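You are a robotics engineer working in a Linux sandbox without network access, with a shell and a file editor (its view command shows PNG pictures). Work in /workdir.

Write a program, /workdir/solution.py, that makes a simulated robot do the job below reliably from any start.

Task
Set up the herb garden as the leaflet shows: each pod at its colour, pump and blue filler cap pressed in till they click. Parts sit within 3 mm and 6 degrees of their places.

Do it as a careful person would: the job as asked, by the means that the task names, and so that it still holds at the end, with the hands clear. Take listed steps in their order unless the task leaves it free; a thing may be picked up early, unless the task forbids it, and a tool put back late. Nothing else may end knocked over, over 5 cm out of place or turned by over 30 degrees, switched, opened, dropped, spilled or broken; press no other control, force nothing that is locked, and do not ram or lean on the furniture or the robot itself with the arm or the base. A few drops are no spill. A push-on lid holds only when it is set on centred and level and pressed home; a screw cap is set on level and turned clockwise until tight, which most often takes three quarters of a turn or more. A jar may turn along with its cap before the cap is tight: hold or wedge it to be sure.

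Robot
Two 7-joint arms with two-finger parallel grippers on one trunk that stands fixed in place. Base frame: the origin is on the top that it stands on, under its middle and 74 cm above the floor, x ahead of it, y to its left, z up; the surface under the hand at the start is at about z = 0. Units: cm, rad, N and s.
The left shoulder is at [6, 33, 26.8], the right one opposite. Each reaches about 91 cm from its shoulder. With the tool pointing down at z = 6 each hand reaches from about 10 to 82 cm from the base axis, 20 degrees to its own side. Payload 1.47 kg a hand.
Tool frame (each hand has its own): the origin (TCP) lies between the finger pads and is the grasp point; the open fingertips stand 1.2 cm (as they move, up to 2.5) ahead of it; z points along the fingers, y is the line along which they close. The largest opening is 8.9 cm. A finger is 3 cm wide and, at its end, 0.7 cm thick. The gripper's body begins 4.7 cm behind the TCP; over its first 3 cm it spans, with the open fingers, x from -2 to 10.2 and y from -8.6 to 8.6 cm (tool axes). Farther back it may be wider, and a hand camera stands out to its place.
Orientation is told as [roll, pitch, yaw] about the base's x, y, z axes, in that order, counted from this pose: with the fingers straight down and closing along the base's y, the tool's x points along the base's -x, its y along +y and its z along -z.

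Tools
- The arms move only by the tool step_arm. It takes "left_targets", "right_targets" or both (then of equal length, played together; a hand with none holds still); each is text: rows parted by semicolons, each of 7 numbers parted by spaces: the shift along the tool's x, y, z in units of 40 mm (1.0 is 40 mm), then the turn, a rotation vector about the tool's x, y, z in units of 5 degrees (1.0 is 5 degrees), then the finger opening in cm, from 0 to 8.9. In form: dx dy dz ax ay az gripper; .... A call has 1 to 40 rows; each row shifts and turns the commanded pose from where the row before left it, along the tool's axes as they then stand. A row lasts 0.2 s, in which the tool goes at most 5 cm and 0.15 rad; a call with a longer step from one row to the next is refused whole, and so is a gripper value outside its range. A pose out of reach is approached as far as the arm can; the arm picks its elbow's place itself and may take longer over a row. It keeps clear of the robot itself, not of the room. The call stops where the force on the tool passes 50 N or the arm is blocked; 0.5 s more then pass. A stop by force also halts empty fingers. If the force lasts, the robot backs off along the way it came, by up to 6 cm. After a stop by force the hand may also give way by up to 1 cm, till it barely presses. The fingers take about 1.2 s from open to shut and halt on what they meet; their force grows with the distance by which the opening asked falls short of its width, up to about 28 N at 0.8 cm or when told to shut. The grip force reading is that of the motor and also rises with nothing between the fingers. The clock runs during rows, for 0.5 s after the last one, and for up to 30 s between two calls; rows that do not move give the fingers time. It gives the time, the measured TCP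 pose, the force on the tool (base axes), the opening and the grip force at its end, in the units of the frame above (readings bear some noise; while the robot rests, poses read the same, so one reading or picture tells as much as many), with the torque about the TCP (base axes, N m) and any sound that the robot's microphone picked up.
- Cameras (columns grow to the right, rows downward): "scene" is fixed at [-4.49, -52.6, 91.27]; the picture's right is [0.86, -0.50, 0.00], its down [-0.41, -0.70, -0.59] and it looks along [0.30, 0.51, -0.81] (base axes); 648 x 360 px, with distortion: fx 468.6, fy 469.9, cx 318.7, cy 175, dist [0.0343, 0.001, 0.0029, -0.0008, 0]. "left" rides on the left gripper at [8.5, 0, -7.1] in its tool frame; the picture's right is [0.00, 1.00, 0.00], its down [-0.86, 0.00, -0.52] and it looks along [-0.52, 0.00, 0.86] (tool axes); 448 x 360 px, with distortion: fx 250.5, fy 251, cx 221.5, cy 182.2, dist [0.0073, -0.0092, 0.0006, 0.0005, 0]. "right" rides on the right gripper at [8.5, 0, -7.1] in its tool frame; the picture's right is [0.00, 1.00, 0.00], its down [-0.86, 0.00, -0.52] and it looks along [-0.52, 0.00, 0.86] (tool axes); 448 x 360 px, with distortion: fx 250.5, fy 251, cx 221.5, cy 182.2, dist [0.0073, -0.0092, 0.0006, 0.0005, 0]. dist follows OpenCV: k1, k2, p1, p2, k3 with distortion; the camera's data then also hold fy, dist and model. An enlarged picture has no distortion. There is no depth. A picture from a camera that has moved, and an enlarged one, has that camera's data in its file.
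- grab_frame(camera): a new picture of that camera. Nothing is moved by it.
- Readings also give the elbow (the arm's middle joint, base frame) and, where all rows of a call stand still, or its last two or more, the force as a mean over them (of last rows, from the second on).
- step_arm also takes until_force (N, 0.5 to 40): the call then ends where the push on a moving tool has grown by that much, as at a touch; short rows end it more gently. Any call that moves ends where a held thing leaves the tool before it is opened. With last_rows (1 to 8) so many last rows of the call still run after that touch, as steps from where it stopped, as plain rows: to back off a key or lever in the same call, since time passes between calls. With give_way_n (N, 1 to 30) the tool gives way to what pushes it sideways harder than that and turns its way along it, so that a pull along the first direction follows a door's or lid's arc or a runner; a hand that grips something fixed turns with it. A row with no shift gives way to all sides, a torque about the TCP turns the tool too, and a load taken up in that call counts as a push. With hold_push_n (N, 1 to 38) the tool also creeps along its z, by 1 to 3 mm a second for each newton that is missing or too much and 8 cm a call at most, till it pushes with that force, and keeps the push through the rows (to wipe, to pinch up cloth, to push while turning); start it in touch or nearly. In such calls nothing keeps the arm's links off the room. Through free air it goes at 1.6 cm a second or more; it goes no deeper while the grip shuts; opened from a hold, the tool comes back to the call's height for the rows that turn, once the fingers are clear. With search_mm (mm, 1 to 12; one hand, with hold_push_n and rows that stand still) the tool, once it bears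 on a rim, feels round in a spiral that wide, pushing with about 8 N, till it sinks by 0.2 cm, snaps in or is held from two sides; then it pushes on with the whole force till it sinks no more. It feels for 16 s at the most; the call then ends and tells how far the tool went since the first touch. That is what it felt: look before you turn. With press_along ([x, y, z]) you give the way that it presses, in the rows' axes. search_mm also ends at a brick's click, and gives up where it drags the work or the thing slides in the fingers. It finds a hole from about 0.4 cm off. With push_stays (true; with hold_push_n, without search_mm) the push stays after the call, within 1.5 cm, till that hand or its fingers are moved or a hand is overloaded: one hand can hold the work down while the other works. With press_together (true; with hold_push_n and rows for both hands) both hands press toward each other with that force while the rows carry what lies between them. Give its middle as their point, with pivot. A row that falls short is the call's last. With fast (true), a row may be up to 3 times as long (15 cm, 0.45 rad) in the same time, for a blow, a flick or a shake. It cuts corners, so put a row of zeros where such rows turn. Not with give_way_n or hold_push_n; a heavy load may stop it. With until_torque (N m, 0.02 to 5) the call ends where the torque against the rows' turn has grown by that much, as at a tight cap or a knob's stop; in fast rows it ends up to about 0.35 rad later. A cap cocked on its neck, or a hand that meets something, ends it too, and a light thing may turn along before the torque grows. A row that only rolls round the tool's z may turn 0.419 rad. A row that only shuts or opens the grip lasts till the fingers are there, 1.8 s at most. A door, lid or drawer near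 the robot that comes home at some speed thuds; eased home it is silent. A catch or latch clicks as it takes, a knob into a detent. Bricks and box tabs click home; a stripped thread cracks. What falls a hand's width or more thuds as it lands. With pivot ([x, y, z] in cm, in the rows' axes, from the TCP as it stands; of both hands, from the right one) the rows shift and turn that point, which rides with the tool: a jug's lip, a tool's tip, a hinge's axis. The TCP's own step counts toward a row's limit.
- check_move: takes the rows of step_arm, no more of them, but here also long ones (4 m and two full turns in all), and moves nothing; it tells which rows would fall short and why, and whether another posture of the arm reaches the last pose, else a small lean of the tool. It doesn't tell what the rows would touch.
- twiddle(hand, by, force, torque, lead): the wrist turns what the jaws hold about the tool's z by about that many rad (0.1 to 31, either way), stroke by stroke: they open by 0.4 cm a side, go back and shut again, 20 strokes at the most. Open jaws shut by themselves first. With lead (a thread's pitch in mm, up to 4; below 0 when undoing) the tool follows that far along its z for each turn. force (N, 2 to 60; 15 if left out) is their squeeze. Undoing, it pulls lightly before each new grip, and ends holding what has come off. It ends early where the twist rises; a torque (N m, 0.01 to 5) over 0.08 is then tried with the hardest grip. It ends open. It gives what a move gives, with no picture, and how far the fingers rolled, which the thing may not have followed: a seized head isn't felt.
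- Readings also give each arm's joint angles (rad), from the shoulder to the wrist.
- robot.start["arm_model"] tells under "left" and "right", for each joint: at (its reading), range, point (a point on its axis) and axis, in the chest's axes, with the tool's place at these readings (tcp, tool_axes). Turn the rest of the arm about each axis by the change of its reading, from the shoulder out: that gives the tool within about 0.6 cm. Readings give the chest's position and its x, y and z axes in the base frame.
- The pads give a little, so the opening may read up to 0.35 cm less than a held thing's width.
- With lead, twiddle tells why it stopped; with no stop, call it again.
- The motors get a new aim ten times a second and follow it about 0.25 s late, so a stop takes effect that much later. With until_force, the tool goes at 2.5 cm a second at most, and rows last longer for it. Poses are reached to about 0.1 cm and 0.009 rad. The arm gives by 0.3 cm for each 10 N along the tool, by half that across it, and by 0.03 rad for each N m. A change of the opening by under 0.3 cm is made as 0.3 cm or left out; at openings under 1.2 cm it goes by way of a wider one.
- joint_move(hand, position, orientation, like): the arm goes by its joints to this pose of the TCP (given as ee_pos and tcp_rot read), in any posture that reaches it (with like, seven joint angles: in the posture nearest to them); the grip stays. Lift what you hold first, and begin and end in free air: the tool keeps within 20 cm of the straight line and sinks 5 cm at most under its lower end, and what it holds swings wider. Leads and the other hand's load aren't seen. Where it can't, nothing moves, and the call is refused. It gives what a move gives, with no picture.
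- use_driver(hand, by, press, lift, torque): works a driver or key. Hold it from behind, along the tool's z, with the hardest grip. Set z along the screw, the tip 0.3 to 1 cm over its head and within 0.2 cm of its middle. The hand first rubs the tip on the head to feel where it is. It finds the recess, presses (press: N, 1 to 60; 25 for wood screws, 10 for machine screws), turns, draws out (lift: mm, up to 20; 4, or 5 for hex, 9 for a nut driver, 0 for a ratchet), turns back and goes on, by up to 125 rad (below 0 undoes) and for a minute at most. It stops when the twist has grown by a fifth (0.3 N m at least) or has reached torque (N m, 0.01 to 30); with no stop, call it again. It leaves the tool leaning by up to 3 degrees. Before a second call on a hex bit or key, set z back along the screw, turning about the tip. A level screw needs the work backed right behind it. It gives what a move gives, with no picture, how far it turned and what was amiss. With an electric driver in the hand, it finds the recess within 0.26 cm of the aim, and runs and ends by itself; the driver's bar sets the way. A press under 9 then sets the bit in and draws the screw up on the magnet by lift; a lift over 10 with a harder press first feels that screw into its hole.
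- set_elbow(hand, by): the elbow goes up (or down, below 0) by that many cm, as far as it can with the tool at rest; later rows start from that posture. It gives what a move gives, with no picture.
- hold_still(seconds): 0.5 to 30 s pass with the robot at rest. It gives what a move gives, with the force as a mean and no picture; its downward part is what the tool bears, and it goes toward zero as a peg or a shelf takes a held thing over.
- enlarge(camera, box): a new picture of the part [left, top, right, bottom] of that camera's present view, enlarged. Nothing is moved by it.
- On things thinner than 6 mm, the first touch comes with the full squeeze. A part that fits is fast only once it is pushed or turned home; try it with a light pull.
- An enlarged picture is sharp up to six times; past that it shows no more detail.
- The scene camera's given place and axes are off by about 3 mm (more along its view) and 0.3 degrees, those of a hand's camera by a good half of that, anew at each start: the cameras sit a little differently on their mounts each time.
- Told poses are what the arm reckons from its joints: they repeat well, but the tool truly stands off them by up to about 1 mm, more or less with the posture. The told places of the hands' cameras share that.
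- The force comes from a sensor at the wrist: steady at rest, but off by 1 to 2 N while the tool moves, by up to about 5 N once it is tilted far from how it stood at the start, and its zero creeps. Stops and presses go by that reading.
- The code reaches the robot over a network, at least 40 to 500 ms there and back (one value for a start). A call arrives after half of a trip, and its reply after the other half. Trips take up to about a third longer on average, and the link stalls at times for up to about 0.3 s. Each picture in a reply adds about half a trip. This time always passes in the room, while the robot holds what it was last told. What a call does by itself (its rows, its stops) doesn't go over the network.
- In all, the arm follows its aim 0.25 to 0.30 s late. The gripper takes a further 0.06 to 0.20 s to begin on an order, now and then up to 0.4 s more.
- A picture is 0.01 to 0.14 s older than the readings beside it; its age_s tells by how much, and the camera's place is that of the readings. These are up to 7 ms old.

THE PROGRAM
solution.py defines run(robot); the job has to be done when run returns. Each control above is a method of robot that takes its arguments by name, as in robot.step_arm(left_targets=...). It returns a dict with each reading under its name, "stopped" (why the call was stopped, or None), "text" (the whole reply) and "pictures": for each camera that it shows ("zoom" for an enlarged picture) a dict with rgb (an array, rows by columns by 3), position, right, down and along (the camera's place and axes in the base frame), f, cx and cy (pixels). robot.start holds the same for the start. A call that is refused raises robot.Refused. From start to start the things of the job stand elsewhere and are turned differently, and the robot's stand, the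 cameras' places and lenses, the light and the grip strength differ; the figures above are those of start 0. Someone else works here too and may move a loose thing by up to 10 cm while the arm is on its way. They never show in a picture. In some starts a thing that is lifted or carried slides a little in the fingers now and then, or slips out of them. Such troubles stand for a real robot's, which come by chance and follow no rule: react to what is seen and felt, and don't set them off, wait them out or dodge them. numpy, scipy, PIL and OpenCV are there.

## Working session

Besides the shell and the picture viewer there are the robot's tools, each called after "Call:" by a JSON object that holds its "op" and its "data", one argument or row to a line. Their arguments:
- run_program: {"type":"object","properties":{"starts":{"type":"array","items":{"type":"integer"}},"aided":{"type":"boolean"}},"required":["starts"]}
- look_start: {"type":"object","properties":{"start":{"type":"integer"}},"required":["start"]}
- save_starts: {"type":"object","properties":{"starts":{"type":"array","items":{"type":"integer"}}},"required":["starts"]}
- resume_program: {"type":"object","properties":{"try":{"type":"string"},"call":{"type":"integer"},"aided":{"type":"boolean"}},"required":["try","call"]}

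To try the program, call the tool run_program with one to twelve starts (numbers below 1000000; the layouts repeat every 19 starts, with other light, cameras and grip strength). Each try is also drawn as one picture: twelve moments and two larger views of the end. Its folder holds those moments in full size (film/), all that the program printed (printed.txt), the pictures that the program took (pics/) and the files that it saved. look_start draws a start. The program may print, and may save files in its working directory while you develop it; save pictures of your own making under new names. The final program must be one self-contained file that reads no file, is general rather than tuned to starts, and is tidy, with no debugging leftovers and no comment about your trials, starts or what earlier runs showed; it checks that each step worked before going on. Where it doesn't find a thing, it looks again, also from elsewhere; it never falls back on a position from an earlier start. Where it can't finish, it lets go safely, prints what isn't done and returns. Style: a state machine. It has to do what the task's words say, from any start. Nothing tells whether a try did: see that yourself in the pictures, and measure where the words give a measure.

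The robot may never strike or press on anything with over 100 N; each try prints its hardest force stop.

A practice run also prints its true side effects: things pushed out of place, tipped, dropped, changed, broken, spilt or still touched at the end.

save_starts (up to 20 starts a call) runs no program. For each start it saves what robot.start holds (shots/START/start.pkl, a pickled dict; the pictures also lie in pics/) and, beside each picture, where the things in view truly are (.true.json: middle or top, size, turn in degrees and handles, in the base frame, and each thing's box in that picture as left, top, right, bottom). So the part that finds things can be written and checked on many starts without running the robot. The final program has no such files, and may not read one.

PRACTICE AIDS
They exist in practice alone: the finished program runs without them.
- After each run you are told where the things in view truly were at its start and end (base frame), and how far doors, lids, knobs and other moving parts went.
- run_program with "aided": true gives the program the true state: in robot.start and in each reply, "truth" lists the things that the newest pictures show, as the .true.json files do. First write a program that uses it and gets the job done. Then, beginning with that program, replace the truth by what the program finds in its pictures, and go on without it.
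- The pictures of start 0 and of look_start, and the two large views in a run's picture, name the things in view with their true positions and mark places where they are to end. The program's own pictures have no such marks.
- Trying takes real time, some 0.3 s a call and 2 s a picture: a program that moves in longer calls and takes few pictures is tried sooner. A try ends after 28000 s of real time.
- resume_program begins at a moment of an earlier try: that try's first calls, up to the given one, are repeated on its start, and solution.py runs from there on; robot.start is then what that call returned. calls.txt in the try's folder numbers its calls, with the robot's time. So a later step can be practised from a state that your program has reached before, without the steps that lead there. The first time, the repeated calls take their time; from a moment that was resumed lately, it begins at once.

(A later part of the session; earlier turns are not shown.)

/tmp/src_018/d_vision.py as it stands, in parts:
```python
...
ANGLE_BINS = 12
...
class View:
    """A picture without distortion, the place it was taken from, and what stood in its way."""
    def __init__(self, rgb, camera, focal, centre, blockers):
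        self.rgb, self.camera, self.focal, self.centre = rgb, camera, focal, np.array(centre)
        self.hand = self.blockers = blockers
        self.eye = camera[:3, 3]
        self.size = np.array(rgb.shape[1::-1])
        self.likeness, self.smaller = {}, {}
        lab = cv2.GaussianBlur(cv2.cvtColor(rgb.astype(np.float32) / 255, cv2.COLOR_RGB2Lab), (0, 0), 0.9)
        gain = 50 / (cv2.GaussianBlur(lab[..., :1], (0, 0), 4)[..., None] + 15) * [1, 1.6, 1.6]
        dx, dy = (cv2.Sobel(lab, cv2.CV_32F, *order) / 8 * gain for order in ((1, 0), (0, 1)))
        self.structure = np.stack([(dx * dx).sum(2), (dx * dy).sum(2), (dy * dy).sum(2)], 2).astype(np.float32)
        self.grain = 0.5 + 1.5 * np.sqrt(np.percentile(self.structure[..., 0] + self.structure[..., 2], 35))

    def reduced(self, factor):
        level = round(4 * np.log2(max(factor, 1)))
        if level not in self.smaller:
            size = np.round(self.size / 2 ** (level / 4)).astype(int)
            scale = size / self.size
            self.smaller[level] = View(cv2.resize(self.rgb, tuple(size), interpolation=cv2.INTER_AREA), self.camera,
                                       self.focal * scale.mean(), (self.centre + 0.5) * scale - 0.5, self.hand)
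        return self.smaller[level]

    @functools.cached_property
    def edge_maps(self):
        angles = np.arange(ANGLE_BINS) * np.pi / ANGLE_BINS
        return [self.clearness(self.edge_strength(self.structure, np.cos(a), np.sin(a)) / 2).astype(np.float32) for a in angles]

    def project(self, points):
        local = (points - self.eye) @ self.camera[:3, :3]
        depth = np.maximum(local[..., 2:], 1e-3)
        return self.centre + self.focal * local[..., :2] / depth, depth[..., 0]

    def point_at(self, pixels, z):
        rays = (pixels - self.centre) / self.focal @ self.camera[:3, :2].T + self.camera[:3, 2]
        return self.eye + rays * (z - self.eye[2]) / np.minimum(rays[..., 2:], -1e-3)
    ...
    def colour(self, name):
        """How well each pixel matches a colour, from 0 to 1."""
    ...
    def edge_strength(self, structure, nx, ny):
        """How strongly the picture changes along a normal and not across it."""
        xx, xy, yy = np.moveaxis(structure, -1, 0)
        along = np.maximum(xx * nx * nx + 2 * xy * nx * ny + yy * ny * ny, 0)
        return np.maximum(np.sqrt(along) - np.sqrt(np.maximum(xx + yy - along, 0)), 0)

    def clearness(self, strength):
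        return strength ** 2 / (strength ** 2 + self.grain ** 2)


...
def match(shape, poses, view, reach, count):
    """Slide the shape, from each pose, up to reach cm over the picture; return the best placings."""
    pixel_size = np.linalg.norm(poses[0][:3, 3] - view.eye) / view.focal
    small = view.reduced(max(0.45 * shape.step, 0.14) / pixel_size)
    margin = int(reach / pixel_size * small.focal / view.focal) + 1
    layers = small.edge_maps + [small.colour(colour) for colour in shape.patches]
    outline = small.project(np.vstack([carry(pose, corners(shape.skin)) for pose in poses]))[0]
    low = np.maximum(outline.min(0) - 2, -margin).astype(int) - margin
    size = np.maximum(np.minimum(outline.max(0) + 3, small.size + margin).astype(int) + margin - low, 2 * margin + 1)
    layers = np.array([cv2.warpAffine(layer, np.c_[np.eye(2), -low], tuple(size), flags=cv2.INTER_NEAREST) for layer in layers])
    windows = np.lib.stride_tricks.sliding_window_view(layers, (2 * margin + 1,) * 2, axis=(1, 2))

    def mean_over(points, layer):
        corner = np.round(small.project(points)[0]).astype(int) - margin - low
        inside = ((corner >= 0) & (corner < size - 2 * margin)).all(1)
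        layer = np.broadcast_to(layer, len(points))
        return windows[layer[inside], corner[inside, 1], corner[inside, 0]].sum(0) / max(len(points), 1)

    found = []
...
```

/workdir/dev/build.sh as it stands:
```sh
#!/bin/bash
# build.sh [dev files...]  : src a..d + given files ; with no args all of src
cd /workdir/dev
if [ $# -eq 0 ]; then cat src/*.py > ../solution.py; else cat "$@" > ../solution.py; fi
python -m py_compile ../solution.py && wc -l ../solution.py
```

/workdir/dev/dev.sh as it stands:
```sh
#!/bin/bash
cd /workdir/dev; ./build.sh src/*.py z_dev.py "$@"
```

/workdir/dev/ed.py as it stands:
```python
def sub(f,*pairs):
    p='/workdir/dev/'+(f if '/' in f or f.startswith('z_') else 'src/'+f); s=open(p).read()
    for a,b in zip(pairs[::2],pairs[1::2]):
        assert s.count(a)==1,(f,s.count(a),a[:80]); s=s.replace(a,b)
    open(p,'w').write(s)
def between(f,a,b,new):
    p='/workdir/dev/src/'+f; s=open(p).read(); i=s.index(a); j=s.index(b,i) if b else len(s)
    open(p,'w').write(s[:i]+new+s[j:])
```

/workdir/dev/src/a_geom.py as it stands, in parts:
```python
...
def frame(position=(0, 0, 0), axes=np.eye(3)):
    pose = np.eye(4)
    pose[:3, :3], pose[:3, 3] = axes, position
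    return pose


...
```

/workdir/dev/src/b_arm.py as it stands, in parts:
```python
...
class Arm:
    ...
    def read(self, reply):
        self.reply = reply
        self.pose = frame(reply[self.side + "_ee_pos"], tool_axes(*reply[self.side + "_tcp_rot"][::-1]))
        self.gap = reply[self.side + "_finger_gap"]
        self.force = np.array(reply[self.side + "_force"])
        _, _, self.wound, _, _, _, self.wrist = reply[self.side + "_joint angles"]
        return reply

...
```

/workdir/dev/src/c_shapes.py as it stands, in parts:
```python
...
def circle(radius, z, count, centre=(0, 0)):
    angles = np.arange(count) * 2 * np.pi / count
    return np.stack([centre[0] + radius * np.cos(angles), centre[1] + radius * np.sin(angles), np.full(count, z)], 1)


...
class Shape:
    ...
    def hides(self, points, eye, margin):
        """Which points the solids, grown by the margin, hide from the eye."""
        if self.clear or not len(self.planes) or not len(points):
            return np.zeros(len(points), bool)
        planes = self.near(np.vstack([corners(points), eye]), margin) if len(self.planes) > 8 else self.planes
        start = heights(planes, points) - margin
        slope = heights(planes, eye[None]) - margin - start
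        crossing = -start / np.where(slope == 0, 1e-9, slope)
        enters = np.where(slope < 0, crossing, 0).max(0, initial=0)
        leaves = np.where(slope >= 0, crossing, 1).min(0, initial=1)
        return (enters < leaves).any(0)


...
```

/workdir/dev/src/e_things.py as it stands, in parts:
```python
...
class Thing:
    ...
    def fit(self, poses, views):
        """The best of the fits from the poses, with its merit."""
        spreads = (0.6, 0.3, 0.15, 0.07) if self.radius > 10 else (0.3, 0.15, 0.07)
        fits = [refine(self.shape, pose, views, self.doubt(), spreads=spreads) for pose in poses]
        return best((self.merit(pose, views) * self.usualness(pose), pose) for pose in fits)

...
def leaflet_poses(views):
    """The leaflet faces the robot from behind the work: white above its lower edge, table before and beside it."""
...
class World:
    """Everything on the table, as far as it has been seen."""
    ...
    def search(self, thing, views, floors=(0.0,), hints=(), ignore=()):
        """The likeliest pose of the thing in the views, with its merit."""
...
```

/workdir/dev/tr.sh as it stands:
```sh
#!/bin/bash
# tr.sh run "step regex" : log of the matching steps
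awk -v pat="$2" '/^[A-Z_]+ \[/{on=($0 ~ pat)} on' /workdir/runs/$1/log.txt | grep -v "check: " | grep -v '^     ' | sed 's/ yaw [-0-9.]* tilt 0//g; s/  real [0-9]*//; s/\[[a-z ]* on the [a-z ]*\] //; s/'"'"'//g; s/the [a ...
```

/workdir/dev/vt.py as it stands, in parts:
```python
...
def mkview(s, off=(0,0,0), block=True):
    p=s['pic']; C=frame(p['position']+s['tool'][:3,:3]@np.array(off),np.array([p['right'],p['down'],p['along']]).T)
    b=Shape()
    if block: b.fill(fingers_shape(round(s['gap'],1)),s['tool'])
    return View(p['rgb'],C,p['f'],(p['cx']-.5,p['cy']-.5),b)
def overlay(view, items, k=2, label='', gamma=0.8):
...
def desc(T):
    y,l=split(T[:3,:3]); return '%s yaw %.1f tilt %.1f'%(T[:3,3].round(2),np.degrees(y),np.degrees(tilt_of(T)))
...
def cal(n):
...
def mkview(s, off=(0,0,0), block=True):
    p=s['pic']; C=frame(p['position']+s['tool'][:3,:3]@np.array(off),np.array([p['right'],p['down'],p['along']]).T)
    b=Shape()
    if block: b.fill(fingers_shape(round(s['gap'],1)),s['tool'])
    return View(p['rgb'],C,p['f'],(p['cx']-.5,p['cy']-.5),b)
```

```bash
cd /workdir/dev; for r in 018_start2 018_start23 018_start26; do echo == $r; ./tr.sh $r "pump|cap|post|hood|deck on" | grep -E "^(INSERT|PRESS|SET|RECOV)|search_mm|heard|TROUBLE|let go|seats|seated" | cut -c1-150; done; ./tr.sh 018_start26 "dome on the yellow" | cut -c1-150
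```

```text
== 018_start2
SET_ASIDE left call 36
 let go: errors [51.25 -1.66 1.66] F [-0.8 0.1 0.4]
SET_ASIDE left call 57
 let go: errors [10.95 -0.6 0.01] F [-1.1 0.6 0.4]
INSERT right call 84
 #89 t172 {hold_push_n: 28} [27.55 5.71 5.23] F[-6.7 -9.3 26.8] gap 4.02 | {heard: snap}
 let go: errors [0.02 0.06 0.01] F [-0.1 2.8 1.1]
 seated v17 merit 0.31 
INSERT left call 116
 let go: errors [0. 0.02 0. ] F [ 1.5 0.2 -1.2]
 seated v23 merit 0.38 TRUE d[-0.08 0.03 0.05]
 seats? [ 0.07 -0.01 0.01]
INSERT right call 429
 #433 t731 {hold_push_n: 28} [19.05 3.5 10.3 ] F[ -4.1 -13. 27.8] gap 2.77 | {heard: snap}
 let go: errors [ 0.01 -0.14 0.01] F [-0.2 -2.1 2.9]
 seated v90 merit 0.84 
INSERT left call 458
 let go: errors [0.03 0.01 0. ] F [0.2 0.2 0.3]
 seated v96 merit 0.55 TRUE d[-0.08 -0.04 0.01]
 seats? [ 0.28 -0.01 0.04]
INSERT left call 485
 let go: errors [ 0.01 -0.14 0. ] F [0. 0.1 0.1]
 seated v102 merit 0.64 TRUE d[ 0.17 -0.61 0.26] yaw -172.0 tilt 4
 seats? [0.32 0.08 0.03]
== 018_start23
 !! TROUBLE Trouble it is not where it was
RECOVER left call 29
SET_ASIDE left call 51
 let go: errors [17.26 -0.66 1.05] F [-0.1 0.4 0.1]
INSERT left call 77
 #81 t158 {hold_push_n: 28} [35.33 1.53 5.14] F[-10.4 8.2 27. ] gap 4.0 | {heard: snap}
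 let go: errors [0. 0.03 0. ] F [-2.3 -1.4 0.5]
 seated v17 merit 0.28 
INSERT left call 105
 let go: errors [0. 0.04 0. ] F [-0.1 0.2 0.4]
 seated v23 merit 0.7 TRUE d[-0.01 -0.12 0.05]
 seats? [ 0.09 -0.04 0.01]
INSERT right call 428
 #432 t713 {hold_push_n: 28} [36.31 -7.01 10.46] F[-9.7 -8.6 27.8] gap 2.81 | {heard: snap}
 let go: errors [0. 0.07 0. ] F [ 0.1 -0.4 0.6]
 seated v93 merit 0.65 
INSERT left call 459
 let go: errors [ 0.01 -0.03 0. ] F [1.3 0.8 1.1]
 seated v99 merit 0.63 TRUE d[-0.04 -0.19 0. ]
 seats? [ 0.04 -0.01 0.01]
INSERT left call 484
 let go: errors [ 0. -0.2 0. ] F [0.9 1.1 1.6]
 seated v105 merit 0.41 TRUE d[0.52 0.02 0.25] yaw -91.0 tilt 4
 seats? [ 0.44 -0.14 0.04]
== 018_start26
SET_ASIDE left call 58
 let go: errors [17.82 -1.93 2.22] F [-0.2 0.3 0.2]
SET_ASIDE right call 80
 let go: errors [17.98 -0.45 1.04] F [-0.4 -1.4 -0.9]
INSERT left call 109
 #113 t218 {hold_push_n: 28} [37.38 -5.19 5.23] F[-7.9 11. 27.4] gap 4.0 | {heard: snap}
 let go: errors [0.01 0.05 0. ] F [ 0. -0.1 0.1]
 seated v20 merit 0.32 
INSERT left call 136
 #141 t270 {hold_push_n: 10, search_mm: 4.0} [36.25 -4.65 10.54] F[ 0. -0.5 0.6] gap 1.21 STOP | it sank and bears again, or is held from two sides; t
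 let go: errors [ 0.01 -0.05 0.01] F [-0.1 0. 0.1]
 seated v26 merit 0.72 TRUE d[ 0.07 -0.06 0.05]
 seats? [ 0.13 -0.05 0.01]
INSERT right call 489
 #493 t847 {hold_push_n: 28} [37.47 3.92 10.44] F[-7.4 -9.9 27. ] gap 2.75 | {heard: snap}
 let go: errors [ 0.01 -0. 0.01] F [-0.2 -0.4 2.4]
 seated v101 merit 0.71 
INSERT left call 520
 let go: errors [ 0.03 -0.18 0. ] F [-0.5 0.3 0.2]
 seated v107 merit 0.53 TRUE d[-0.01 -0.09 -0.01]
 seats? [0.13 0. 0.01]
INSERT left call 545
 let go: errors [ 0. -0.22 0. ] F [-0.2 1. 0.2]
 seated v113 merit 0.4 TRUE d[-0.41 0.14 0.24] yaw 82.0 tilt 4
 seats? [ 0.41 -0.1 0.04]
INSPECT right call 380
 search v78 dome 0.84
 part [ 25.72 -37.62 0.67] y-1.4 t0.0 TRUE d[ 0.02 -0.02 -0.13]
APPROACH right call 383
 confirm v79 dome True merit 0.51 [-0.01 0.02 0.04] [ 0. -0. -153.5] TRUE d[ 0.01 -0. -0.08]
 part [ 25.71 -37.6 0.72] y-1.4 t0.0 TRUE d[ 0.01 -0. -0.08]
 grip to_seat True pitch 15 lean 15 twist 0.07 open 5.6 [ 0. -0. 1.85]
PICK right call 386
 gap 3.96 F before [ 0.2 0.1 -0.3] after [ 0.2 -0.2 -0.6]
AIM right call 391
 #393 t662 {} [ 40.55 -13.44 16.99] F[ 0.3 0. -0.5] gap 0.0 STOP | the held thing left the tool; the commanded pose is now the {heard: thud}
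 !! TROUBLE Slipped the dome slipped out of the fingers
RECOVER right call 393
SURVEY right call 393
 search v80 dome 0.49
INSPECT right call 399
 search v81 dome 0.63
 search v82 dome 0.73
 part [ 39.39 -20.45 2.24] y177.0 t105.5 TRUE d[ 0.07 0.07 -0.16] yaw 173.0 tilt 104
APPROACH right call 405
 confirm v83 dome True merit 0.69 [-0.03 0. -0.06] [ -2.1 -10.9 3.1] TRUE d[ 0.04 0.08 -0.22] yaw 173.0 tilt 104
 cpu 10
 part [ 39.36 -20.44 2.17] y177.0 t105.4 TRUE d[ 0.04 0.08 -0.22] yaw 173.0 tilt 104
 grip to_seat False pitch 105 lean 0 twist -2.14 open 5.6 [-0.7 -0. 2.15]
PICK right call 408
 gap 3.8 F before [0.1 0.1 0. ] after [ 0. -0.1 -0.1]
SET_ASIDE right call 413
 in hand v84 True merit 0.65 [-0. -0. -0.07] [-0. -1.3 -0.1]
 #418 t714 {until_force: 5.0} [19.73 1.44 3.69] F[ 0.4 -0.7 0.7] gap 3.8 STOP | touch {}
 let go: errors [20.82 -8.2 1.57] F [ 0.4 -0.7 0.7]
INSPECT left call 421
 search v85 dome 0.76
 search v86 dome 0.59
 part [19.67 1.65 2.01] y-6.7 t95.8 TRUE d[-0.07 -0.03 -0.14] yaw 22.0 tilt 90
APPROACH left call 427
 confirm v87 dome True merit 0.38 [ 0. 0.01 -0.11] [ 5.1 -20.5 -1.6] TRUE d[-0.06 -0.03 -0.17] yaw 22.0 tilt 90
 part [19.67 1.66 1.9 ] y-6.7 t92.8 TRUE d[-0.06 -0.03 -0.17] yaw 22.0 tilt 90
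 grip to_seat True pitch 60 lean 33 twist -0.02 open 5.6 [0. 0. 1.85]
PICK left call 430
 gap 3.96 F before [-0.5 0.3 0.7] after [-0.3 0.2 0.4]
AIM left call 434
 follow v88 deck True merit 0.72 [-0.09 -0.1 0. ] [0. 0. 0.1]
 in hand v89 True merit 0.57 [-0.09 -0.01 0.05] [ 0. 3.2 -0.1]
 tank [38.62 -5.12 0. ] y82.0 t0.1 TRUE d[-0.07 -0.05 -0. ] | part TRUE d[-0.45 -0.88 -0.17] yaw -56.0 tilt 3
INSERT left call 440
 #442 t762 {until_force: 5.0} [41.19 -1.11 11.09] F[-1.7 3.2 0.3] gap 3.96 STOP | touch {}
 let go: errors [0.06 0.12 0. ] F [-1.7 3.2 0.3]
CHECK left call 444
 adjust v90 deck rate 0.92 [-0.02 -0.04 0. ] [0. 0. 0.] TRUE d[-0.09 -0.09 -0. ]
 seated v90 merit 0.49 TRUE d[-0. -0.06 0.06]
 seats? [0.15 0. 0.01]
```

```bash
cd /workdir/dev; cat z_press.py; ls /workdir/runs/016_start0 | head; cat /workdir/runs/016_start*/printed.txt | cut -c1-220 | head -30
```

```text
_lg2 = Hand.let_go
def let_go2(self):
    job = _JOB[0]
    if job.step.part in (job.world.post, job.world.hood) and job.step.errors(job.step.part.pose)[0] < 1:
        log('  TEST PRESS before', self.pose[:3, 3]); self.push(30); log('  TEST PRESS after', self.pose[:3, 3])
    return _lg2(self)
Hand.let_go = let_go2
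calls.txt
film.png
printed.txt
reach.pkl
solution.py
```

View /workdir/runs/018_start2/film.png

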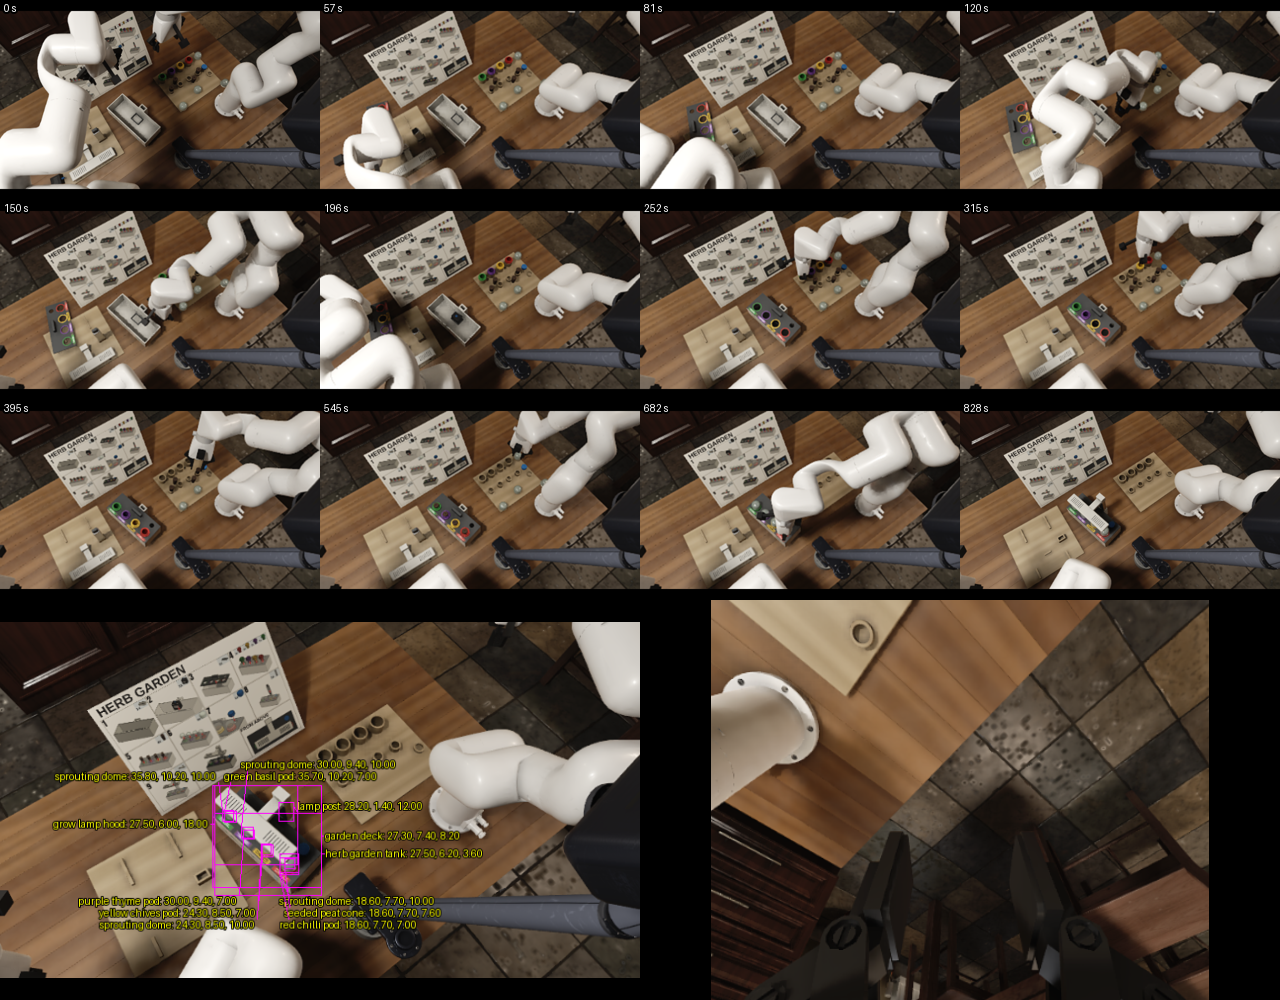

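```bash
cd /workdir; grep -l "TEST PRESS" runs/*/log.txt; grep -h -A4 "TEST PRESS before" runs/017_start2/log.txt runs/017_start28/log.txt | cut -c1-150; grep -h "seated.*tilt" runs/017_start28/log.txt runs/017_start2/log.txt | tail -3; cat start0/pics/000_scene.json | head -c 600; ls start0 start0/pics
```

```text
runs/015_start0/log.txt
runs/015_start1/log.txt
runs/015_start3/log.txt
  seated v87 merit 0.77  TRUE d[-0.1  -0.02  0.06] yaw -29.0 tilt 0
  seated v120 merit 0.52  TRUE d[-0.27 -0.18  0.  ] yaw -172.0 tilt 0
  seated v126 merit 0.68  TRUE d[ 0.24 -0.62  0.25] yaw -172.0 tilt 4
{"position": [-4.49, -52.6, 91.27], "right": [0.8648, -0.5021, 0.0], "down": [-0.4053, -0.698, -0.5903], "along": [0.2964, 0.5105, -0.8072], "f": 468.6, "cx": 318.7, "cy": 175.0, "fy": 469.9, "dist": [0.0343, 0.001, 0.0029, -0.0008, 0], "model": "radial", "age_s": 0.021}start0:
pics

start0/pics:
000_left.json
000_left.png
000_right.json
000_right.png
000_scene.json
000_scene.png
```

```bash
cd /workdir; grep -h -A3 "TEST PRESS before" runs/015_start0/log.txt | cut -c1-130; grep -h "seated.*tilt" runs/015_start[013]/log.txt | tail -2; tail -5 runs/015_start0/log.txt | cut -c1-150
cat > /tmp/l5.py <<'E'
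exec(open('/workdir/dev/vt.py').read())
D=cal(32); V=[mkview(D[t]) for t in('board','tank','tray')]; W=World([np.array([6,33.]),np.array([6,-33.])]); t=W.leaflet
W.tank.pose=W.search(W.tank,V)[1]; sc,p=W.search(t,V)
print([desc(q) for q in leaflet_poses(V)])
print(' '.join('%.1f:%.2f'%(q[1,3],s) for s,q in (t.fit([p@frame([0,s,0])],V) for s in range(-12,16,1))))
cv2.imwrite('/tmp/a.png',np.hstack([overlay(v,[(t.shape,p)],0.6) for v in V])[...,::-1])
E
python /tmp/l5.py
```

```text
  TEST PRESS before [25.02 -0.77 15.9 ]
   #409 t647 {'hold_push_n': 30} [25.11 -1.26 15.74] F[-6.9  3.6 29.2] gap 1.84  |  
  TEST PRESS after [25.11 -1.26 15.74]
  let go: errors [ 0.39 -0.21  0.01] F [-6.9  3.6 29.2]
--
  TEST PRESS before [24.93 -1.12 20.88]
   #436 t704 {'hold_push_n': 30} [25.01 -1.63 20.73] F[-5.7 -0.3 29.5] gap 2.2  |  
  TEST PRESS after [25.01 -1.63 20.73]
  let go: errors [ 0.64 -0.34  0.  ] F [-5.7 -0.3 29.5]
  seated v112 merit 0.47  TRUE d[ 0.11 -0.08  0.06] yaw -151.0 tilt 0
  seated v113 merit 0.69  TRUE d[ 0.58 -1.23 -0.05] yaw -152.0 tilt 4
  seated v92 merit 0.7  TRUE d[ 0.15 -1.2  -0.09] yaw 179.0 tilt 4
  seats? [0.54 0.25 0.06]
  part [25.14 -1.11 16.81] y178.5 t0.0  TRUE d[ 0.16 -0.71  0.26] yaw 179.0 tilt 4
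FINISH [hood on the post] left call 442  real 1507
END real 1516 calls 443
['[50.7  7.   0. ] yaw -5.7 tilt 0.0', '[50.  4.  0.] yaw -3.4 tilt 0.0', '[50.  0.  0.] yaw -1.1 tilt 0.0', '[51.4 11.   0. ] yaw -8.0 tilt 0.0', '[50. 10.  0.] yaw 1.1 tilt 0.0']
-15.2:0.16 -14.3:0.23 -14.3:0.22 -14.3:0.20 -11.8:0.12 -11.4:0.13 -10.3:0.13 -9.5:0.14 -8.0:0.16 -7.1:0.14 -5.1:0.27 -4.2:0.41 -4.2:0.41 -4.2:0.40 -2.4:0.19 -1.3:0.18 -0.1:0.19 0.6:0.23 1.6:0.24 2.4:0.22 3.5:0.23 5.9:0.37 5.9:0.39 6.7:0.31 6.8:0.38 8.7:0.26 10.8:0.30 10.8:0.25
```

View /tmp/a.png

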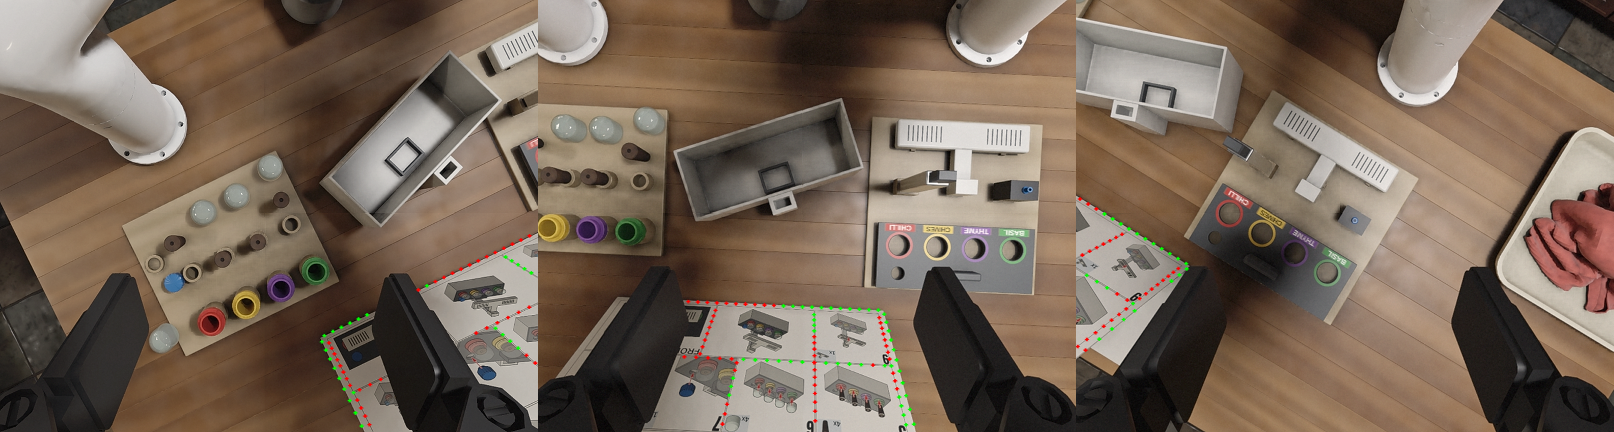

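```bash
cd /workdir/dev; ./dev.sh
```

```text
1928 ../solution.py
```

Call:
{"op": "run_program", "data": {
  "starts": [49,50,43,44,46,48],
  "aided": true
}}

```text
start 49: the program did not end by itself; ended at 22 s after 19 calls; force stops 0; side effects: none; picture: runs/020_start49/film.png
truly, at the start (base frame, cm): herb garden tank middle [30.0, -8.5, 3.6], turned -176.0 degrees; garden deck middle [48.9, 33.4, 2.5], turned 30.0 degrees; green basil pod middle [40.9, -21.9, 3.1], turned -89.0 degrees; seeded peat cone middle [33.4, -22.0, 3.1], turned -89.0 degrees; sprouting dome middle [27.3, -20.8, 2.3], turned 57.0 degrees; purple thyme pod middle [41.0, -27.5, 3.1], turned -89.0 degrees; seeded peat cone middle [33.5, -27.6, 3.1], turned -89.0 degrees; sprouting dome middle [26.0, -27.7, 2.3], turned -89.0 degrees; yellow chives pod middle [41.1, -33.1, 3.1], turned -89.0 degrees; seeded peat cone middle [28.3, -33.7, 3.1], turned -45.0 degrees; sprouting dome middle [41.8, -47.0, 2.0], turned -17.0 degrees; red chilli pod middle [41.2, -38.7, 3.1], turned -89.0 degrees; seeded peat cone middle [33.7, -38.8, 3.1], turned -89.0 degrees; sprouting dome middle [21.8, -47.2, 1.9], turned -174.0 degrees; lamp post middle [31.9, 17.6, 8.0], turned -91.0 degrees; grow lamp hood middle [27.4, 25.6, 3.0], turned -91.0 degrees
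truly, at the end (base frame, cm): herb garden tank middle [30.0, -8.5, 3.6], turned -176.0 degrees; garden deck middle [48.9, 33.4, 2.5], turned 30.0 degrees; green basil pod middle [40.9, -21.9, 3.1], turned -89.0 degrees; seeded peat cone middle [33.4, -22.0, 3.1], turned -89.0 degrees; sprouting dome middle [27.3, -20.8, 2.3], turned 57.0 degrees; purple thyme pod middle [41.0, -27.5, 3.1], turned -89.0 degrees; seeded peat cone middle [33.5, -27.6, 3.1], turned -89.0 degrees; sprouting dome middle [26.0, -27.7, 2.3], turned -89.0 degrees; yellow chives pod middle [41.1, -33.1, 3.1], turned -89.0 degrees; seeded peat cone middle [28.3, -33.7, 3.1], turned -45.0 degrees; sprouting dome middle [41.8, -47.0, 2.0], turned -17.0 degrees; red chilli pod middle [41.2, -38.7, 3.1], turned -89.0 degrees; seeded peat cone middle [33.7, -38.8, 3.1], turned -89.0 degrees; sprouting dome middle [21.8, -47.2, 1.9], turned -174.0 degrees; lamp post middle [31.9, 17.6, 8.0], turned -91.0 degrees; grow lamp hood middle [27.4, 25.6, 3.0], turned -91.0 degrees

start 50: the simulator could not run this start; take another

start 43: the simulator could not run this start; take another

start 44: the simulator could not run this start; take another

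start 46: the simulator could not run this start; take another

start 48: the simulator could not run this start; take another
```

```bash
cd /workdir/runs; ls -d 020*; cat 020_start49/printed.txt | tail; tail -5 020_start49/log.txt; tail -3 020_start49/calls.txt; df -h /workdir /tmp | cat; free -m; ps aux --sort=-%cpu | head -5 | cut -c1-160; du -sh /workdir/runs
```

```text
020_start43
020_start44
020_start46
020_start48
020_start49
020_start50
  search v3 pod board 1.40
  search v3 cap 0.00
  search v3 pump 0.44
  search v3 post 0.66
  search v3 cone 0.69
17 21.2 s enlarge
18 21.6 s enlarge
19 22.0 s enlarge
Filesystem      Size  Used Avail Use% Mounted on
/dev/vda        252G  2.4G   79G   3% /
/dev/vda        252G  2.4G   79G   3% /
               total        used        free      shared  buff/cache   available
Mem:            3984         307        3723          13         154        3677
Swap:              0           0           0
USER       PID %CPU %MEM    VSZ   RSS TTY      STAT START   TIME COMMAND
root        51 12.6  0.0      0     0 ?        S    Jan03  24:50 [kswapd0]
root       356  0.6  0.0      0     0 ?        I<   Jan03   1:16 [kworker/1:1H-kblockd]
root         1  0.4  0.3  65464 13340 ?        S<Ll Jan03   0:47 /process_api --firecracker-init --addr 0.0.0.0:2024 --max-ws-buffer-size 32768 --block-local-co
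849M	/workdir/runs
```

```bash
cd /workdir/dev; python - <<'E'
exec(open('ed.py').read())
sub('c_shapes.py','''            return np.zeros(len(points), bool)
''','''            return np.zeros(len(points), bool)
        if len(points) > 2000:
            return np.concatenate([self.hides(half, eye, margin) for half in np.array_split(points, 2)])
''')
sub('d_vision.py','''    @functools.cached_property
    def edge_maps(self):
        angles = np.arange(ANGLE_BINS) * np.pi / ANGLE_BINS
        return [self.clearness(self.edge_strength(self.structure, np.cos(a), np.sin(a)) / 2).astype(np.float32) for a in angles]
''','''    def layers(self, colours, corner, size):
        """A part of the picture as maps of its edges, one for each direction, and of the colours."""
        structure, *likeness = (cv2.warpAffine(layer, np.c_[np.eye(2), -corner], tuple(size), flags=cv2.INTER_NEAREST)
                                for layer in (self.structure, *map(self.colour, colours)))
        normals = circle(1, 0, 2 * ANGLE_BINS)[:ANGLE_BINS].tolist()
        return np.array([self.clearness(self.edge_strength(structure, x, y) / 2) for x, y, _ in normals] + likeness, np.float32)
''','''    layers = small.edge_maps + [small.colour(colour) for colour in shape.patches]
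''','','''    layers = np.array([cv2.warpAffine(layer, np.c_[np.eye(2), -low], tuple(size), flags=cv2.INTER_NEAREST) for layer in layers])
    windows = np.lib.stride_tricks.sliding_window_view(layers, (2 * margin + 1,) * 2, axis=(1, 2))''',
'''    windows = np.lib.stride_tricks.sliding_window_view(small.layers(shape.patches, low, size), (2 * margin + 1,) * 2, axis=(1, 2))''',
'''        if level not in self.smaller:
''','''        if level and level not in self.smaller:
''','        return self.smaller[level]','        return self.smaller.get(level, self)')
E
OMP_NUM_THREADS=1 python /tmp/mem.py; grep -n "overviews" src/*.py
```

```text
import (85, 85)
views (198, 154)
tank 0.43 (198, 166) [14, 39] 7.0s
leaflet 1.32 (198, 166) [15, 23] 3.3s
deck 0.63 (225, 225) [80, 96] 9.6s
hood 0.52 (249, 249) [98, 123] 5.9s
lamp board 1.03 (263, 263) [107, 136] 0.5s
green pod 0.40 (310, 275) [128, 178] 0.5s
purple pod 0.42 (310, 285) [132, 153] 0.4s
yellow pod 0.44 (311, 311) [142, 178] 0.8s
red pod 0.50 (338, 307) [153, 203] 0.5s
pod board 1.03 (338, 307) [154, 158] 0.7s
cap 0.16 (338, 317) [159, 188] 0.4s
pump 0.35 (354, 346) [191, 221] 10.0s
post 0.46 (354, 346) [191, 206] 4.7s
cone 0.75 (363, 363) [205, 231] 1.0s
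cone 0.45 (363, 363) [205, 216] 0.9s
cone 0.45 (363, 363) [205, 216] 0.9s
cone 0.34 (363, 363) [205, 216] 1.0s
dome 0.41 (375, 375) [221, 246] 1.8s
dome 0.58 (375, 375) [221, 236] 1.7s
dome 0.57 (375, 375) [221, 236] 1.6s
dome 0.31 (375, 375) [221, 236] 1.7s
src/e_things.py:170:        self.overviews = []
src/e_things.py:251:        self.overviews = self.overviews[-2:] + views if len(views) > 1 else self.overviews + views
src/e_things.py:265:                                     for view in self.overviews], 0).mean(1) for radius in (3, 9))
src/g_job.py:112:        wanted = [world.tank, part] if world.overviews else world.things
```

```bash
cd /workdir/dev; python - <<'E'
exec(open('ed.py').read())
between('d_vision.py','    def reduced(self, factor):','    def layers(','''    def reduced(self, factor):
        level = round(4 * np.log2(max(factor, 1)))
        return self.at_level(level) if level else self

    @functools.lru_cache(maxsize=6)
    def at_level(self, level):
        size = np.round(self.size / 2 ** (level / 4)).astype(int)
        scale = size / self.size
        return View(cv2.resize(self.rgb, tuple(size), interpolation=cv2.INTER_AREA), self.camera,
                    self.focal * scale.mean(), (self.centre + 0.5) * scale - 0.5, self.hand)

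''')
sub('d_vision.py','self.likeness, self.smaller = {}, {}','self.likeness = {}')
E
OMP_NUM_THREADS=1 python /tmp/mem.py | tail -12;  ./dev.sh
```

```text
pod board 1.03 (273, 268) [69, 83] 0.7s
cap 0.16 (273, 237) [64, 105] 0.4s
pump 0.35 (287, 274) [98, 149] 10.4s
post 0.46 (304, 256) [89, 156] 5.2s
cone 0.75 (304, 269) [94, 146] 1.3s
cone 0.45 (304, 269) [94, 131] 1.1s
cone 0.45 (304, 269) [94, 131] 1.1s
cone 0.34 (304, 264) [94, 146] 1.2s
dome 0.41 (313, 282) [103, 161] 2.0s
dome 0.58 (313, 303) [103, 161] 1.9s
dome 0.57 (313, 281) [103, 161] 2.0s
dome 0.31 (313, 281) [103, 161] 1.9s
1932 ../solution.py
```

Call:
{"op": "run_program", "data": {
  "starts": [49,50,43,44],
  "aided": true
}}

```text
start 49: the program ran to its end; ended at 423 s after 233 calls; force stops 0; side effects: none; picture: runs/021_start49/film.png
truly, at the start (base frame, cm): herb garden tank middle [30.0, -8.5, 3.6], turned -176.0 degrees; garden deck middle [48.9, 33.4, 2.5], turned 30.0 degrees; green basil pod middle [40.9, -21.9, 3.1], turned -89.0 degrees; seeded peat cone middle [33.4, -22.0, 3.1], turned -89.0 degrees; sprouting dome middle [27.3, -20.8, 2.3], turned 57.0 degrees; purple thyme pod middle [41.0, -27.5, 3.1], turned -89.0 degrees; seeded peat cone middle [33.5, -27.6, 3.1], turned -89.0 degrees; sprouting dome middle [26.0, -27.7, 2.3], turned -89.0 degrees; yellow chives pod middle [41.1, -33.1, 3.1], turned -89.0 degrees; seeded peat cone middle [28.3, -33.7, 3.1], turned -45.0 degrees; sprouting dome middle [41.8, -47.0, 2.0], turned -17.0 degrees; red chilli pod middle [41.2, -38.7, 3.1], turned -89.0 degrees; seeded peat cone middle [33.7, -38.8, 3.1], turned -89.0 degrees; sprouting dome middle [21.8, -47.2, 1.9], turned -174.0 degrees;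 lamp post middle [31.9, 17.6, 8.0], turned -91.0 degrees; grow lamp hood middle [27.4, 25.6, 3.0], turned -91.0 degrees
truly, at the end (base frame, cm): herb garden tank middle [30.0, -8.5, 3.6], turned -176.0 degrees; garden deck middle [27.9, 4.0, 1.8], turned 4.0 degrees; green basil pod middle [40.9, -21.9, 3.1], turned -89.0 degrees; seeded peat cone middle [33.4, -22.0, 3.1], turned -89.0 degrees; sprouting dome middle [27.3, -20.8, 2.3], turned 57.0 degrees; purple thyme pod middle [41.0, -27.5, 3.1], turned -89.0 degrees; seeded peat cone middle [33.5, -27.6, 3.1], turned -89.0 degrees; sprouting dome middle [26.0, -27.7, 2.3], turned -89.0 degrees; yellow chives pod middle [41.1, -33.1, 3.1], turned -89.0 degrees; seeded peat cone middle [28.3, -33.7, 3.1], turned -45.0 degrees; sprouting dome middle [41.8, -47.0, 2.0], turned -17.0 degrees; red chilli pod middle [41.2, -38.7, 3.1], turned -89.0 degrees; seeded peat cone middle [33.7, -38.8, 3.1], turned -89.0 degrees; sprouting dome middle [21.8, -47.2, 1.9], turned -174.0 degrees; lamp post middle [31.9, 17.6, 8.0], turned -91.0 degrees; grow lamp hood middle [27.4, 25.6, 3.0], turned -91.0 degrees
deck on the tank: the garden is not where it was
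deck on the tank: the garden is not where it was
deck on the tank: the garden is not where it was
deck on the tank: the garden is not where it was
deck on the tank: the garden is not where it was
deck on the tank: the garden is not where it was
deck on the tank: the garden is not where it was
deck on the tank: the garden is not where it was
deck on the tank: the garden is not where it was
Not done: deck on the tank; green pod on the deck; purple pod on the deck; yellow pod on the deck; red pod on the deck; cone on the green pod; cone on the purple pod; cone on the yellow pod; cone on the red pod; dome on the green pod; dome on the purple pod; dome on the yellow pod; dome on the red pod; cap on the deck; post on the tank; hood on the post

start 50: the program ran to its end; ended at 877 s after 522 calls; force stops 0; side effects: none; picture: runs/021_start50/film.png
truly, at the start (base frame, cm): herb garden tank middle [36.3, 1.4, 3.6], turned -88.0 degrees; garden deck middle [40.0, 29.6, 2.8], turned -92.0 degrees; green basil pod middle [36.5, -18.8, 3.1], turned -92.0 degrees; seeded peat cone middle [29.0, -18.6, 3.1], turned -92.0 degrees; sprouting dome middle [18.9, -13.7, 1.9], turned -148.0 degrees; purple thyme pod middle [36.4, -24.4, 3.1], turned -92.0 degrees; seeded peat cone middle [28.9, -24.2, 3.1], turned -92.0 degrees; sprouting dome middle [18.9, -22.2, 2.3], turned 48.0 degrees; yellow chives pod middle [36.2, -30.0, 3.1], turned -92.0 degrees; seeded peat cone middle [25.8, -30.0, 3.1], turned -172.0 degrees; sprouting dome middle [21.2, -29.6, 2.3], turned -92.0 degrees; red chilli pod middle [36.0, -35.6, 3.1], turned -92.0 degrees; seeded peat cone middle [28.5, -35.4, 3.1], turned -92.0 degrees; sprouting dome middle [21.0, -35.2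, 2.3], turned -92.0 degrees; lamp post middle [29.3, 21.9, 8.0], turned -92.0 degrees; grow lamp hood middle [24.9, 30.1, 3.0], turned -92.0 degrees
truly, at the end (base frame, cm): herb garden tank middle [36.3, 1.4, 3.6], turned -88.0 degrees; garden deck middle [35.1, 1.3, 8.2], turned -88.0 degrees; green basil pod middle [33.3, 10.0, 7.0], turned -89.0 degrees; seeded peat cone middle [33.7, -7.3, 7.6], turned -94.0 degrees; sprouting dome middle [33.3, 9.9, 10.0], turned -146.0 degrees; purple thyme pod middle [33.5, 4.2, 7.0], turned -75.0 degrees; seeded peat cone middle [33.6, -1.5, 7.6], turned -90.0 degrees; sprouting dome middle [33.4, 4.3, 10.0], turned 94.0 degrees; yellow chives pod middle [33.6, -1.6, 7.0], turned -107.0 degrees; seeded peat cone middle [33.5, 4.3, 7.6], turned -156.0 degrees; sprouting dome middle [33.7, -7.3, 10.0], turned -37.0 degrees; red chilli pod middle [33.7, -7.4, 7.0], turned -90.0 degrees; seeded peat cone middle [33.4, 9.9, 7.6], turned -89.0 degrees; sprouting dome middle [33.5, -1.6, 10.0], turned -130.0 degrees; lamp post middle [41.1, 1.6, 12.0], turned -88.0 degrees; grow lamp hood middle [36.4, 1.5, 18.8], turned -88.0 degrees
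post on the tank: it is not where it was
The herb garden is set up.

start 43: the program ran to its end; ended at 773 s after 468 calls; force stops 0; side effects: none; picture: runs/021_start43/film.png
truly, at the start (base frame, cm): herb garden tank middle [39.2, -3.3, 3.6], turned -97.0 degrees; garden deck middle [44.3, 26.1, 2.8], turned -93.0 degrees; green basil pod middle [39.4, -22.2, 3.1], turned -93.0 degrees; seeded peat cone middle [34.8, -21.3, 3.1], turned -175.0 degrees; sprouting dome middle [24.3, -16.7, 1.9], turned 162.0 degrees; purple thyme pod middle [39.0, -27.8, 3.1], turned -93.0 degrees; seeded peat cone middle [32.9, -29.9, 3.1], turned 156.0 degrees; sprouting dome middle [24.1, -26.9, 2.3], turned -93.0 degrees; yellow chives pod middle [38.7, -33.4, 3.1], turned -93.0 degrees; seeded peat cone middle [33.2, -34.3, 3.1], turned 177.0 degrees; sprouting dome middle [24.0, -37.2, 2.3], turned -171.0 degrees; red chilli pod middle [38.4, -38.9, 3.1], turned -93.0 degrees; seeded peat cone middle [30.9, -38.5, 3.1], turned -93.0 degrees; sprouting dome middle [42.3, -46.3, 1.9], turned 96.0 degrees; lamp post middle [33.3, 18.8, 8.0], turned -93.0 degrees; grow lamp hood middle [29.2, 27.0, 3.0], turned -93.0 degrees
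truly, at the end (base frame, cm): herb garden tank middle [39.2, -3.3, 3.6], turned -97.0 degrees; garden deck middle [38.1, -3.1, 8.2], turned -97.0 degrees; green basil pod middle [37.6, 5.7, 7.0], turned -99.0 degrees; seeded peat cone middle [36.9, 0.1, 7.6], turned -176.0 degrees; sprouting dome middle [36.9, 0.1, 10.0], turned -148.0 degrees; purple thyme pod middle [36.8, 0.1, 7.0], turned -25.0 degrees; seeded peat cone middle [35.6, -11.5, 7.6], turned 151.0 degrees; sprouting dome middle [35.4, -11.5, 10.0], turned -131.0 degrees; yellow chives pod middle [36.1, -5.7, 7.0], turned -116.0 degrees; seeded peat cone middle [36.1, -5.8, 7.6], turned -178.0 degrees; sprouting dome middle [36.2, -5.6, 10.0], turned -94.0 degrees; red chilli pod middle [35.5, -11.5, 7.0], turned -99.0 degrees; seeded peat cone middle [37.7, 5.7, 7.6], turned -95.0 degrees; sprouting dome middle [37.6, 5.7, 10.0], turned 81.0 degrees; lamp post middle [44.0, -3.9, 12.0], turned -97.0 degrees; grow lamp hood middle [39.4, -3.3, 18.5], turned -97.0 degrees
The herb garden is set up.

start 44: the program ran to its end; ended at 663 s after 366 calls; force stops 0; side effects: none; picture: runs/021_start44/film.png
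truly, at the start (base frame, cm): herb garden tank middle [39.7, -7.3, 3.6], turned -176.0 degrees; garden deck middle [43.5, 27.8, 2.8], turned -88.0 degrees; green basil pod middle [43.4, -21.3, 3.1], turned -87.0 degrees; seeded peat cone middle [38.5, -22.4, 3.1], turned -177.0 degrees; sprouting dome middle [22.9, -21.3, 1.9], turned 158.0 degrees; purple thyme pod middle [43.7, -26.9, 3.1], turned -87.0 degrees; seeded peat cone middle [38.6, -27.1, 3.1], turned 56.0 degrees; sprouting dome middle [28.7, -27.6, 2.3], turned -87.0 degrees; yellow chives pod middle [44.0, -32.4, 3.1], turned -87.0 degrees; seeded peat cone middle [36.5, -32.8, 3.1], turned -87.0 degrees; sprouting dome middle [32.8, -19.9, 2.3], turned -103.0 degrees; red chilli pod middle [44.3, -38.0, 3.1], turned -87.0 degrees; seeded peat cone middle [36.8, -38.4, 3.1], turned -87.0 degrees; sprouting dome middle [44.3, -45.1, 2.3], turned -156.0 degrees; lamp post middle [33.3, 19.4, 8.0], turned -88.0 degrees; grow lamp hood middle [28.4, 27.3, 3.0], turned -88.0 degrees
truly, at the end (base frame, cm): herb garden tank middle [39.7, -7.3, 3.6], turned -176.0 degrees; garden deck middle [39.6, -6.0, 8.2], turned -176.0 degrees; green basil pod middle [48.1, -3.9, 7.0], turned -81.0 degrees; seeded peat cone middle [38.8, -27.7, 1.8], turned 13.0 degrees; sprouting dome middle [22.8, -21.3, 1.9], turned 158.0 degrees; purple thyme pod middle [42.4, -4.3, 7.0], turned 9.0 degrees; seeded peat cone middle [36.5, -4.6, 7.6], turned 64.0 degrees; sprouting dome middle [28.7, -27.6, 2.3], turned -87.0 degrees; yellow chives pod middle [36.6, -4.6, 7.0], turned -53.0 degrees; seeded peat cone middle [42.4, -4.3, 7.6], turned -62.0 degrees; sprouting dome middle [32.8, -19.9, 2.3], turned -103.0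 degrees; red chilli pod middle [30.7, -4.9, 7.0], turned -53.0 degrees; seeded peat cone middle [48.2, -3.9, 7.6], turned -82.0 degrees; lamp post middle [33.3, 19.4, 8.0], turned -88.0 degrees; grow lamp hood middle [28.4, 27.3, 3.0], turned -88.0 degrees; blue filler cap middle [33.5, -46.8, 1.3], turned -23.0 degrees
cone on the red pod: the fingers missed the cone
cone on the red pod: it is not where it was
cone on the red pod: neither hand can get at it
cone on the red pod: neither hand can get at it
cone on the red pod: neither hand can get at it
cone on the red pod: neither hand can get at it
cone on the red pod: neither hand can get at it
cone on the red pod: neither hand can get at it
cone on the red pod: neither hand can get at it
cone on the red pod: neither hand can get at it
cone on the red pod: neither hand can get at it
cone on the red pod: neither hand can get at it
Not done: cone on the red pod; dome on the green pod; dome on the purple pod; dome on the yellow pod; dome on the red pod; cap on the deck; post on the tank; hood on the post
```

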